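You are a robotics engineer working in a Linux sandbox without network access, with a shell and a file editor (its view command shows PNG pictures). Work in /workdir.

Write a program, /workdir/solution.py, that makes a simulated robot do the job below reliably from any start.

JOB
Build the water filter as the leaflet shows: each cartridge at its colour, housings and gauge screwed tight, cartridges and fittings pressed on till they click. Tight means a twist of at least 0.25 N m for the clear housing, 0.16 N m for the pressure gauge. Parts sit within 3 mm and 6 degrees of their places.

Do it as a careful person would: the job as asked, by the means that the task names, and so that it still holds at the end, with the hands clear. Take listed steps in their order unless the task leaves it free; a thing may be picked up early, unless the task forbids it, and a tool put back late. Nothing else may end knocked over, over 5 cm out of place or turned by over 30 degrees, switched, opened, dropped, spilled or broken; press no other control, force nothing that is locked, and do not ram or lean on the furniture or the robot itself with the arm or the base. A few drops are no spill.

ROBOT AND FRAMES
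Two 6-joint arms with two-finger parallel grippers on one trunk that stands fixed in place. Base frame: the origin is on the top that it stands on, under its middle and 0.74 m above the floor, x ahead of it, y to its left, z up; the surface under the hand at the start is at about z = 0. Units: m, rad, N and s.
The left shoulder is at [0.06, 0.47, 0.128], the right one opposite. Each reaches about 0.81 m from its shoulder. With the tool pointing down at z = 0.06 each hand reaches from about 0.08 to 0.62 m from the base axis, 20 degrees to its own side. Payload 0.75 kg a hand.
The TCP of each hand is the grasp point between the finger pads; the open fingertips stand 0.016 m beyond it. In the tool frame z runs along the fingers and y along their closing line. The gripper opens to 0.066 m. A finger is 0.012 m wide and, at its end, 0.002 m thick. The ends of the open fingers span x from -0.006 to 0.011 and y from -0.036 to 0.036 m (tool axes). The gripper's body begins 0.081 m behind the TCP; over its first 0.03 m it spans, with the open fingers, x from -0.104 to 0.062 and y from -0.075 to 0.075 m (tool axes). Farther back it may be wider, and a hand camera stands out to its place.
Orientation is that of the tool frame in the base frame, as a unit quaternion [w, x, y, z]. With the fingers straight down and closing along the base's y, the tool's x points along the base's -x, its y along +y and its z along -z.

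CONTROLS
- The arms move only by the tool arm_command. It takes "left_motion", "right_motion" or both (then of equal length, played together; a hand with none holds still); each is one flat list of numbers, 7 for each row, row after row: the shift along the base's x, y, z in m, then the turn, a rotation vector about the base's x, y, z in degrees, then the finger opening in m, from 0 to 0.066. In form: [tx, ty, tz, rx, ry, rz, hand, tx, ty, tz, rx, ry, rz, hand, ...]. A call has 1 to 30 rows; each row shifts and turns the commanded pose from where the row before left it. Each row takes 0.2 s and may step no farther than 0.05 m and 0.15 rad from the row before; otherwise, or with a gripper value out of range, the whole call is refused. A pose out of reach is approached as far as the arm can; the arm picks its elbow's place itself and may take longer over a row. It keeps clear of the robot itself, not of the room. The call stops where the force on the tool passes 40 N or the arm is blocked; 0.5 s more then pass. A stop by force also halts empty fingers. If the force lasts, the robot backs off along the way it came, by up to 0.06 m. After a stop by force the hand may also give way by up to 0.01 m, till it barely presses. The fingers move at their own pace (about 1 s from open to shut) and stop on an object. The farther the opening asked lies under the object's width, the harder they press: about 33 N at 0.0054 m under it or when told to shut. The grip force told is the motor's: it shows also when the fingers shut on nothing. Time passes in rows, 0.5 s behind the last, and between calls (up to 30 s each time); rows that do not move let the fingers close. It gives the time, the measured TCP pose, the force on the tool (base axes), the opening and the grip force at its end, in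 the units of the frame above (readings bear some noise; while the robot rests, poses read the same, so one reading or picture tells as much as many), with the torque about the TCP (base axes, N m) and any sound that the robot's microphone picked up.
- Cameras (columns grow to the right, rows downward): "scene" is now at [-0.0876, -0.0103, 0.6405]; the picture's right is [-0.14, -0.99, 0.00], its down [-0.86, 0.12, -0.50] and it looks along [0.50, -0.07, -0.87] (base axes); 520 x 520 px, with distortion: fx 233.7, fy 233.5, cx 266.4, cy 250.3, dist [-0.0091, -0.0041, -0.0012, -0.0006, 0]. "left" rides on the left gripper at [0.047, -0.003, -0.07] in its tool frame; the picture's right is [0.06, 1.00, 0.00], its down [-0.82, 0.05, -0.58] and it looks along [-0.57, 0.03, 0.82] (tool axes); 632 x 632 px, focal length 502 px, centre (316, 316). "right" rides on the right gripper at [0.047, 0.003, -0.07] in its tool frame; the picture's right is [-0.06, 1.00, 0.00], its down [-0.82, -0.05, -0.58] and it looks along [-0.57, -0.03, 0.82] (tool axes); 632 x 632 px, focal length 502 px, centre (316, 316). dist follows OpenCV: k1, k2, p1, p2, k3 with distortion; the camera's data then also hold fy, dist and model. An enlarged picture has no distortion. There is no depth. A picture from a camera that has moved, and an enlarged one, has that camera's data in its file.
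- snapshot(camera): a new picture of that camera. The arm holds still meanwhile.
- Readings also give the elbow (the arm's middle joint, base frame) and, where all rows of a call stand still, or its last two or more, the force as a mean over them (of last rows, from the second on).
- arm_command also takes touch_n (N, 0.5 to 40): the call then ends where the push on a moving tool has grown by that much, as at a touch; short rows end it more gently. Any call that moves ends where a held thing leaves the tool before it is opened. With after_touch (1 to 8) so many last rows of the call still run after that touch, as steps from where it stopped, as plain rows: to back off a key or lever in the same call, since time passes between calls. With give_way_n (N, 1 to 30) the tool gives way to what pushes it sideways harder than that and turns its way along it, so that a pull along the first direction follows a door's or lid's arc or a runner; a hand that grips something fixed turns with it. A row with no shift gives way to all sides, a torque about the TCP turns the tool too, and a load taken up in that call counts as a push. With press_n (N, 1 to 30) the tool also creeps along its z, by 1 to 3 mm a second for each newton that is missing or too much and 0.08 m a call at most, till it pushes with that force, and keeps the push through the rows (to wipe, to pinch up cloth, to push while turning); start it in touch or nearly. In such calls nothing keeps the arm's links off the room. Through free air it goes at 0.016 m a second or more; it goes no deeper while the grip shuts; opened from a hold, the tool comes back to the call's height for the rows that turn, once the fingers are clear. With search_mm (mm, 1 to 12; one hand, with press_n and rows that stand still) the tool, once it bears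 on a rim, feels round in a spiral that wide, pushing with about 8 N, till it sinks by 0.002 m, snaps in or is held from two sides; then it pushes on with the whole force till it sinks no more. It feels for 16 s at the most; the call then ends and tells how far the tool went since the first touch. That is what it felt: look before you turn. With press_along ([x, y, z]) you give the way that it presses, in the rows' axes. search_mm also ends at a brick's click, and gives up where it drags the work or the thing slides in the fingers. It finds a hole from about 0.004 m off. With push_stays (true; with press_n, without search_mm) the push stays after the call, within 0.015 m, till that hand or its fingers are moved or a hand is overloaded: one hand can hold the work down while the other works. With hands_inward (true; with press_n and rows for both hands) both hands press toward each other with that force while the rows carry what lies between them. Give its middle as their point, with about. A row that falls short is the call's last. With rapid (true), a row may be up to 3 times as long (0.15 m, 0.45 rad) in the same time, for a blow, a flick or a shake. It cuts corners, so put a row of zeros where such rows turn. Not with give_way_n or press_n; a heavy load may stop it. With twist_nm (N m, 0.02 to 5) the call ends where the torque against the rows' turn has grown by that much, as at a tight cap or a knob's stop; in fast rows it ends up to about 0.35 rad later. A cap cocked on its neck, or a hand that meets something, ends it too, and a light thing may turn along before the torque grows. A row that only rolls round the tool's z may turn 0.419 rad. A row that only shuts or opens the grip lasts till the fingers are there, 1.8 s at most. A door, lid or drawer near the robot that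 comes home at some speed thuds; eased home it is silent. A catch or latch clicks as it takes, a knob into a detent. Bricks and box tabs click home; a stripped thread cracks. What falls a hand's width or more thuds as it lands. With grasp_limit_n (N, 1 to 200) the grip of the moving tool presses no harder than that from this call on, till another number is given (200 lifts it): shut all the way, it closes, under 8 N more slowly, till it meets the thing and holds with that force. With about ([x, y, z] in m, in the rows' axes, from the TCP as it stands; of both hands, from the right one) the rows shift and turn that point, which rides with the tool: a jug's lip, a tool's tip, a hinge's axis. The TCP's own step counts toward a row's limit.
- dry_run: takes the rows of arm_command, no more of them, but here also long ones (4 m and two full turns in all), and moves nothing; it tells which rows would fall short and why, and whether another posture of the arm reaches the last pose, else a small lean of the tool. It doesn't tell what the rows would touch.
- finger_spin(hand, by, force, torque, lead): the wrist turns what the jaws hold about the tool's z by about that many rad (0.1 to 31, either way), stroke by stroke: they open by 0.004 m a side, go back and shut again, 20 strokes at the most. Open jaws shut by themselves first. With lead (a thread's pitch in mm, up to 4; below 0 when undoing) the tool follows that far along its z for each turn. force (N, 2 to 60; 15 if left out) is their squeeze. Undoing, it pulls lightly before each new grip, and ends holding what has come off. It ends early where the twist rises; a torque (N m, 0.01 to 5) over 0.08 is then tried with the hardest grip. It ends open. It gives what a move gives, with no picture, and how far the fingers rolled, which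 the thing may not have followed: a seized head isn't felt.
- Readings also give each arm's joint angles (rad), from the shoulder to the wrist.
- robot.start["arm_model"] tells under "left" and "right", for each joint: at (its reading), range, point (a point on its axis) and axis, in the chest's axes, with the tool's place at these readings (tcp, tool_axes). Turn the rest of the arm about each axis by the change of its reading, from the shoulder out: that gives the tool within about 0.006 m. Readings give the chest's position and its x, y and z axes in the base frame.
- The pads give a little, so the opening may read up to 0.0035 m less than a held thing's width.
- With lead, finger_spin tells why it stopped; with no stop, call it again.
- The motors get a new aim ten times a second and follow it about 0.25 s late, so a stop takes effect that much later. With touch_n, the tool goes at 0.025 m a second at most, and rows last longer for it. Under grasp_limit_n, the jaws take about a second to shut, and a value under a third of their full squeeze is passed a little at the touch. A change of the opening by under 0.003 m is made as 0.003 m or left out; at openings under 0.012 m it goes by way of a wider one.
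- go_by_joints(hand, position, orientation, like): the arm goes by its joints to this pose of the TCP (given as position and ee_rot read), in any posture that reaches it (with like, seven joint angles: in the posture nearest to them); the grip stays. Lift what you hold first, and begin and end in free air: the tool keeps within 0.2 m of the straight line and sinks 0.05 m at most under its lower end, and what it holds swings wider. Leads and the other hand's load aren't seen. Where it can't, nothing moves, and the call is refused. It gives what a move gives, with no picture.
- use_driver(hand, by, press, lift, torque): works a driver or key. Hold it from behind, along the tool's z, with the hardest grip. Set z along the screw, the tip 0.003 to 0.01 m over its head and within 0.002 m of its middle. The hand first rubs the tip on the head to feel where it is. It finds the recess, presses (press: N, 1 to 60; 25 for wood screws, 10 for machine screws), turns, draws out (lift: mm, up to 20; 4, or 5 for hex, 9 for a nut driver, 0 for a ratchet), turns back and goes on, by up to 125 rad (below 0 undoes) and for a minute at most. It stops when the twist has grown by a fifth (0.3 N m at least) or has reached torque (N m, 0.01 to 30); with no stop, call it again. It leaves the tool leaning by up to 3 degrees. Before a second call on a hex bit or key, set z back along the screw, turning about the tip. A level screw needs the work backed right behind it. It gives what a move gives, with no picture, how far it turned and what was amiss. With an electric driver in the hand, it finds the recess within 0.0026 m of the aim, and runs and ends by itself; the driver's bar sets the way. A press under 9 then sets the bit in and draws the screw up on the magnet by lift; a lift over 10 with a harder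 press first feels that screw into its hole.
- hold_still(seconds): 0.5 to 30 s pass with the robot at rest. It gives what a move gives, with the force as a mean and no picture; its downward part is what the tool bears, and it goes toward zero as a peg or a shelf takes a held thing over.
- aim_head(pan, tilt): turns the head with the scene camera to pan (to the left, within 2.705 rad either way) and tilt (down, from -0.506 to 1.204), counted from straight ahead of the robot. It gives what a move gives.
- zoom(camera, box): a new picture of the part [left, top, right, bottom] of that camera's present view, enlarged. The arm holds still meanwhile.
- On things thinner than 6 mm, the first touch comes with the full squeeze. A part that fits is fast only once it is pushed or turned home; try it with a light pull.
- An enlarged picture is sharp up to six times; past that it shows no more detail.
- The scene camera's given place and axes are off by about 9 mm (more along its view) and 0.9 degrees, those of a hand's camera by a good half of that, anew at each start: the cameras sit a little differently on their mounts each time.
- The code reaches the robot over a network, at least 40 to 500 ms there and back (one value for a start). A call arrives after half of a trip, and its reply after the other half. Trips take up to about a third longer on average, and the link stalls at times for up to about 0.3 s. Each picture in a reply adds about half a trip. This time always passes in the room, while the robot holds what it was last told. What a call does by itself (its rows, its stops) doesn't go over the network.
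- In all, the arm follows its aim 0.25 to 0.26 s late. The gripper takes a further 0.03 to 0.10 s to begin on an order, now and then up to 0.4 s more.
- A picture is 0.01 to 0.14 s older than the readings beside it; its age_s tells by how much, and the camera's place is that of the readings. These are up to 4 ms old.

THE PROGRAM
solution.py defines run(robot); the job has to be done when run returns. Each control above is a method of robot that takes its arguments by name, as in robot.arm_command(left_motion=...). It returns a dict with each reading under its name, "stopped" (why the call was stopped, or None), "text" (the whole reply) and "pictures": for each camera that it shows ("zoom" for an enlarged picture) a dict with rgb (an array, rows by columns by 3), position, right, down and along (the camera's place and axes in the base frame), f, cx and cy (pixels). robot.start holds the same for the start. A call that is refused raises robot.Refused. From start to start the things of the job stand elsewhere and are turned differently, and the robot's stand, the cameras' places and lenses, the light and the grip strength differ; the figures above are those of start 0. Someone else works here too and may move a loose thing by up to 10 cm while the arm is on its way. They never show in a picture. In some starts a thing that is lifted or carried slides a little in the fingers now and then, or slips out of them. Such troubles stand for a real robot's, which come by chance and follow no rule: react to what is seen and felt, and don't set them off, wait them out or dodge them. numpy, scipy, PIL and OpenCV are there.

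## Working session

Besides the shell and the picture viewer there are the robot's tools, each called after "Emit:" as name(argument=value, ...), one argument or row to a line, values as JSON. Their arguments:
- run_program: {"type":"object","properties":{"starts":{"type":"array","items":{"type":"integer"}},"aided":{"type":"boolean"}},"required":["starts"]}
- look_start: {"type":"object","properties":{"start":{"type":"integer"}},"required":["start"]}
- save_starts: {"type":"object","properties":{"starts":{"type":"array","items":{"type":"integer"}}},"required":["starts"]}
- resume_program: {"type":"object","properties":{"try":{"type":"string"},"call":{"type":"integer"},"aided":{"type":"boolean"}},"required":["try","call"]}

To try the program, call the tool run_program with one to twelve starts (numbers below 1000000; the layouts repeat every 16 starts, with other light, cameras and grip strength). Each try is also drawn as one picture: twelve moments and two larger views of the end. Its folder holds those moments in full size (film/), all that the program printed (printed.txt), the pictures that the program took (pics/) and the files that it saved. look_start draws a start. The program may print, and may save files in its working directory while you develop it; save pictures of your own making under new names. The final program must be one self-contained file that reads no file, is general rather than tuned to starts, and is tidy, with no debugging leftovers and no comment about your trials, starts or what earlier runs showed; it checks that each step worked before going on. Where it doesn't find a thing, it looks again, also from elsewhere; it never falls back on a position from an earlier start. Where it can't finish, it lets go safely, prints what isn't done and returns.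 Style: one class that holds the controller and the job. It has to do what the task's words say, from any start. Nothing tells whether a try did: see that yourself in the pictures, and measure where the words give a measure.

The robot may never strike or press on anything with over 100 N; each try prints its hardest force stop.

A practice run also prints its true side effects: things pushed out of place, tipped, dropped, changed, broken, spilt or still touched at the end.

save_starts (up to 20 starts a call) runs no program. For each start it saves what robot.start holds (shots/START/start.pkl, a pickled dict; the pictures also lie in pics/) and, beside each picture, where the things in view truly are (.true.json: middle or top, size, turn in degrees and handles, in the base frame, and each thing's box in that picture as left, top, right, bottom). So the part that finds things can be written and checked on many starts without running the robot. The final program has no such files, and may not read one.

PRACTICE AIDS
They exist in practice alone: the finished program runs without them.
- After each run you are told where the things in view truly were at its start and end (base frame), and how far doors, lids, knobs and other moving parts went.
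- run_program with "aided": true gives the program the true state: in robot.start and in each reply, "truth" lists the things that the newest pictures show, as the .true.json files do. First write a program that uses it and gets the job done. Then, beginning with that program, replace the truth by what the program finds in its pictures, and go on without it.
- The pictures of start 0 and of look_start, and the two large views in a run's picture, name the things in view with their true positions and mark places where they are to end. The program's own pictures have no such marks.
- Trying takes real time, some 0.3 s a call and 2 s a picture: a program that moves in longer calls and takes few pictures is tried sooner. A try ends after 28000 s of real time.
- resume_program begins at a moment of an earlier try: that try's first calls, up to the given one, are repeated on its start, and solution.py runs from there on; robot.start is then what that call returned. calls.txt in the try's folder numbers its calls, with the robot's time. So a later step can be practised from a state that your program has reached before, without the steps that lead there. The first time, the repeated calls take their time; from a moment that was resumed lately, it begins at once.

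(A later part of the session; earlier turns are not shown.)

View /workdir/dev/a.png

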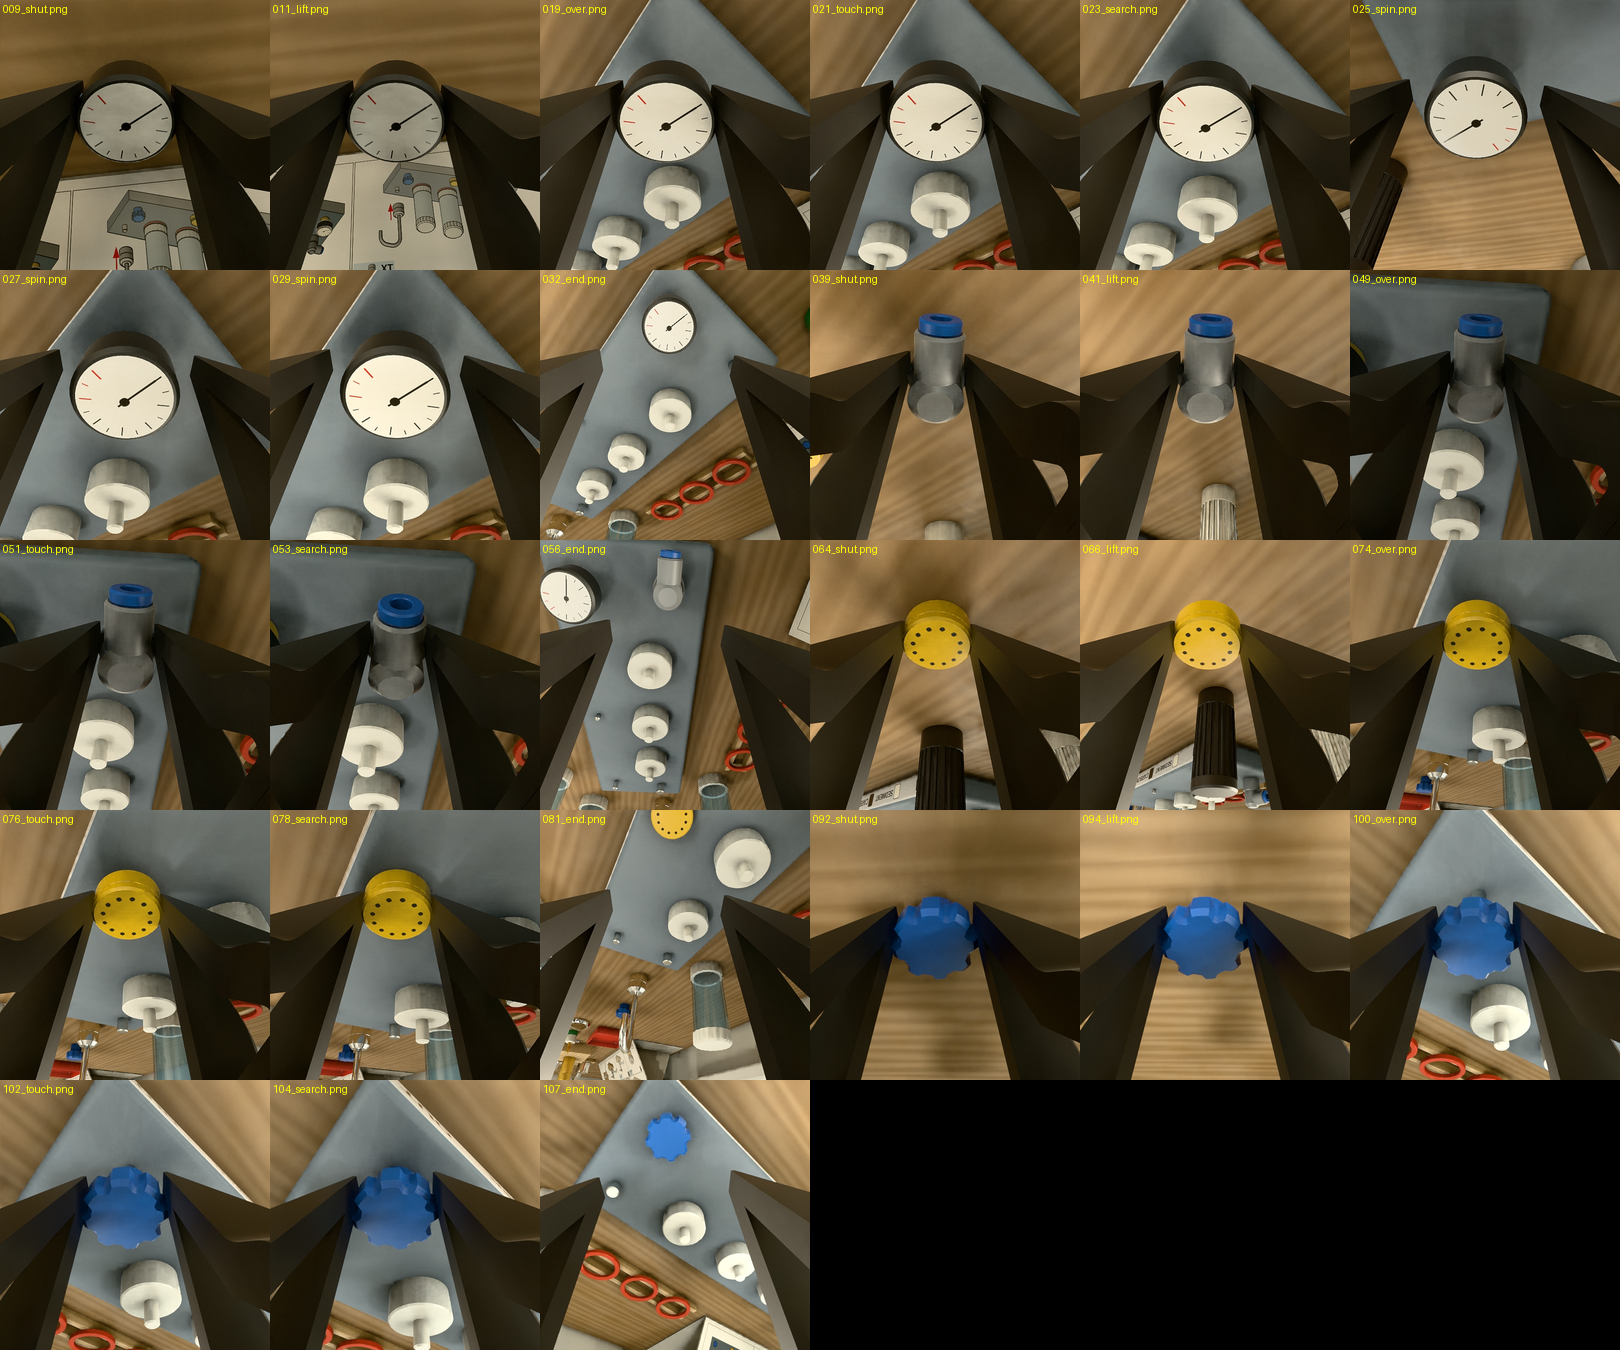

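```bash
cd /workdir; ls; ls dev runs; cat dev/lib1.py dev/lib2.py dev/lib3.py
```

```text
dev
pics
runs
shots
solution.py
start0
dev:
G.pkl
a.png
b.png
c.png
c2.pkl
cal1.py
cal2.py
cal3.py
cal4.py
cal5.py
edge.py
kin.py
lib0.py
lib1.py
lib2.py
lib3.py
m0.png
m1.png
meas.py
mont.py
t_000_left.png
t_000_right.png
t_078_right.png
t_081_right.png
t_083_right.png
t_086_right.png
t_088_right.png
t_091_right.png
t_093_right.png
t_095_right.png
t_098_right.png
t_100_right.png
t_103_right.png
t_105_right.png
t_107_right.png
t_109_right.png
t_112_right.png
t_114_right.png
t_118_left.png
t_120_left.png
t_123_left.png
t_125_left.png
t_128_left.png
t_130_left.png
t_132_left.png
t_135_left.png
t_137_left.png
t_139_left.png
t_142_left.png
t_144_left.png
t_146_left.png
t_149_left.png
t_151_left.png
t_153_left.png
tab.py
tab.txt
util.py

runs:
002_start1
003_start4
004_start4
005_start4
006_start14
006_start4
007_start4
008_start4
import numpy as np, pickle, time
from scipy.spatial.transform import Rotation as Rot
np.set_printoptions(precision=4,suppress=True,linewidth=150)
DOWN=np.diag([-1.,1,-1])
def Rz(a): c,s=np.cos(a),np.sin(a); return np.array([[c,-s,0],[s,c,0],[0,0,1]])
def Ry(a): c,s=np.cos(a),np.sin(a); return np.array([[c,0,s],[0,1,0],[-s,0,c]])
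def Rx(a): c,s=np.cos(a),np.sin(a); return np.array([[1,0,0],[0,c,-s],[0,s,c]])
rad=np.radians
def q2R(q): return Rot.from_quat([q[1],q[2],q[3],q[0]]).as_matrix()
SG={'left':-1,'right':1}
L1=np.hypot(.06,.3);A1=np.arctan2(.06,.3);L2=.3;L3=.1997
def SH(h): return np.array([.06,-.47*SG[h],.128])
def fk(h,q):
    s=SG[h];R0=Rz(s*q[0]);R=R0@Ry(q[1]+q[2]);e=SH(h)+R0@Ry(q[1]+A1)@[0,0,L1];w=e+R[:,2]*L2
    R=R@Rz(s*q[3])@Ry(q[4])@Rz(s*q[5]); return w+L3*R[:,2],R
def ik(h,p,R,lim=.598):
    s=SG[h];w=p-L3*R[:,2]-SH(h);a=np.arctan2(w[1],w[0]);r=np.hypot(w[0],w[1]);d=np.linalg.norm(w)
    if d>lim: return None
    d=min(d,.6055)
    e=np.arccos((d*d-L1*L1-L2*L2)/(2*L1*L2));u=np.arctan2(r,w[2])-np.arctan2(L2*np.sin(e),L1+L2*np.cos(e))
    M=(Rz(a)@Ry(u+e)).T@R
    return np.array([s*a,u-A1,e+A1,s*np.arctan2(M[1,2],M[0,2]),np.arccos(np.clip(M[2,2],-1,1)),s*np.arctan2(M[2,1],-M[2,0])])
def okq(q): return q is not None and -1.7<q[1]<1.15 and q[2]<3.0 and abs(q[3])<1.5 and .25<q[4]<2.12 and abs(q[5])<2.95
class B:
    def __init__(s,robot):
        s.robot=robot; s.r=dict(robot.start); s.log=[]; s.n=0
        s.cmd={h:s.pose(h) for h in('left','right')}
        s.grip={h:0.066 for h in('left','right')}
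        s.rec('start',{},robot.start)
    def rec(s,name,kw,r):
        d={k:v for k,v in r.items() if k!='pictures'}
        d['pictures']={c:{k:v for k,v in p.items() if k!='rgb'} for c,p in r.get('pictures',{}).items()}
        d['cmd']=dict(s.cmd)
        s.log.append((s.n,name,kw,d))
    def call(s,name,**kw):
        s.n+=1
        r=getattr(s.robot,name)(**kw)
        s.r.update({k:v for k,v in r.items()})
        s.rec(name,kw,r)
        return r
    def save(s): pickle.dump(s.log,open('log.pkl','wb'))
    def pose(s,h): return np.array(s.r[h+'_position']),q2R(s.r[h+'_ee_rot'])
    def go(s,h,p,R=None,g=None,step=0.04,hold=0,**kw):
        p0,R0=s.cmd[h]
        p=np.array(p,float)
        if R is None: R=R0
        if g is not None: s.grip[h]=g
        q0,q1=ik(h,p0,R0,1),ik(h,p,R,1)
        n=1
        while True:
            ps=[(p0,R0)]+[(p0+(p-p0)*k/n,fk(h,q0+(q1-q0)*k/n)[1]) for k in range(1,n+1)]
            rows=[list(b[0]-a[0])+list(np.degrees(Rot.from_matrix(b[1]@a[1].T).as_rotvec()))+[s.grip[h]] for a,b in zip(ps,ps[1:])]
            A=np.array(rows)
            if np.linalg.norm(A[:,:3],axis=1).max()<=step and np.linalg.norm(A[:,3:6],axis=1).max()<8.3: break
            n+=1
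        rows+=[[0]*6+[s.grip[h]]]*hold
        s.cmd[h]=(p,R)
        for i in range(0,len(rows),30):
            r=s.call('arm_command',**{h+'_motion':[float(x) for row in rows[i:i+30] for x in row]},**kw)
            if r['stopped'] or 'out of reach' in r['text']: print('STOPPED',r['stopped'],[l for l in r['text'].split('\n') if 'reach' in l]); s.cmd[h]=s.pose(h); break
        return r
def jac(h,q):
    p,R=fk(h,q);J=np.zeros((6,6))
    for j in range(6):
        p1,R1=fk(h,q+1e-6*np.eye(6)[j]);J[:,j]=np.r_[p1-p,Rot.from_matrix(R1@R.T).as_rotvec()]/1e-6
    return J
CAL={'right':(rad([0.12,-0.13,0.33,-0.4,-2.38,0.75]),np.array([-1.8,4.2,2.7])*1e-3,rad([0.15,-0.12,0.01]),np.array([-4.6,.1,-2.6])*1e-3),
     'left':(rad([-1.13,-0.37,-0.15,3.79,-2.19,-0.79]),np.array([-3.1,3.1,-3.4])*1e-3,rad([-0.52,-0.31,0.02]),np.array([-7.7,3.7,-3.9])*1e-3)}
class C(B):
    def q(s,h): return np.array(s.r[h+'_joint angles'])[[0,1,3,4,5,6]]
    def true(s,h):
        p,R=fk(h,s.q(h)+CAL[h][0]); return p+CAL[h][3],R
    def to(s,h,p,R=None,g=None,tol=.002,n=2,**kw):
        p=np.array(p,float)
        if R is None: R=s.true(h)[1]
        q=ik(h,p-CAL[h][3],R,1)-CAL[h][0]; pr,Rr=fk(h,q)
        for i in range(n):
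            s.cmd[h]=s.pose(h)
            r=s.go(h,pr,Rr,g,**kw)
            pt,Rt=s.true(h)
            if r['stopped'] or (np.linalg.norm(pt-p)<tol and Rot.from_matrix(Rt@R.T).magnitude()<.012): break
        return r
    def rel(s,h,d,w=(0,0,0),n=1,g=None,hold=0,**kw):
        if g is not None: s.grip[h]=g
        rows=([x/n for x in list(d)+list(w)]+[s.grip[h]])*n+([0]*6+[s.grip[h]])*hold
        return s.call('arm_command',**{h+'_motion':[float(x) for x in rows]},**kw)
    def zoomat(s,h,P,size):
        p,R=s.true(h); y=.003*SG[h]
        c=p+R@(np.array([.047,y,-.07])+CAL[h][1]); M=R@np.array([[-.06*SG[h],1,0],[-.82,-.05*SG[h],-.58],[-.57,-.03*SG[h],.82]]).T
        v=(np.array(P)-c)@M; u=316+502*v[:2]/v[2]; k=max(502*size/v[2]/2,53)
        u=np.clip(u,k,632-k)
        return s.call('zoom',camera=h,box=[int(u[0]-k),int(u[1]-k),int(u[0]+k),int(u[1]+k)])
    def zoomscene(s,P,size):
        c=s.robot.start['pictures']['scene']; M=np.c_[c['right'],c['down'],c['along']]
        v=(np.array(P)-c['position'])@M; u=np.array([c['cx'],c['cy']])+c['f']*v[:2]/v[2]; k=max(c['f']*size/v[2]/2,43)
        return s.call('zoom',camera='scene',box=[int(u[0]-k),int(u[1]-k),int(u[0]+k),int(u[1]+k)])
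def tool(h,p,tilt=0,roll=0):
    az=np.arctan2(*(np.array(p)-SH(h))[1::-1]); return Rz(az)@Ry(-rad(tilt))@Rz(rad(roll))@DOWN
def save(r,name):
    from PIL import Image
    Image.fromarray(list(r['pictures'].values())[0]['rgb']).save(name+'.png')
def show(b,h,tag,name=None):
    p,R=b.true(h)
    ex=[l for l in b.r['text'].split('\n') if not l.startswith(('t:','left_','right_','chest','head pan','left joints','right joints'))]
    print(tag,'t',b.r['t'],(p*1000).round(1),'F',b.r[h+'_ft_force'],'w',b.r[h+'_grip_width'],b.r[h+'_grip_force'],'|'.join(ex)[:400])
    b.r['text']=''
def truth(b,h,name,tag):
    r=b.call('snapshot',camera=h); save(r,f'{b.n:03d}_{tag}')
    print('   truth',tag,[(t['centre'],t['yaw'],t['tilt']) for t in r['truth'] if t['name']==name])
def pick(b,h,c,z,R,op,name,**kw):
    c=np.array([c[0],c[1],z])
    b.to(h,[c[0],c[1],max(.17,z+.06)],R,g=op,n=1); b.to(h,c-R[:,2]*.04,R); b.to(h,c-R[:,2]*.012,R,step=.015,n=1); b.to(h,c,R,step=.006,tol=.0015,n=3); show(b,h,'at')
    b.rel(h,[0,0,0],g=0,**kw); show(b,h,'shut'); truth(b,h,name,'shut')
    b.rel(h,[0,0,.05],n=3); truth(b,h,name,'lift')
    return c
```

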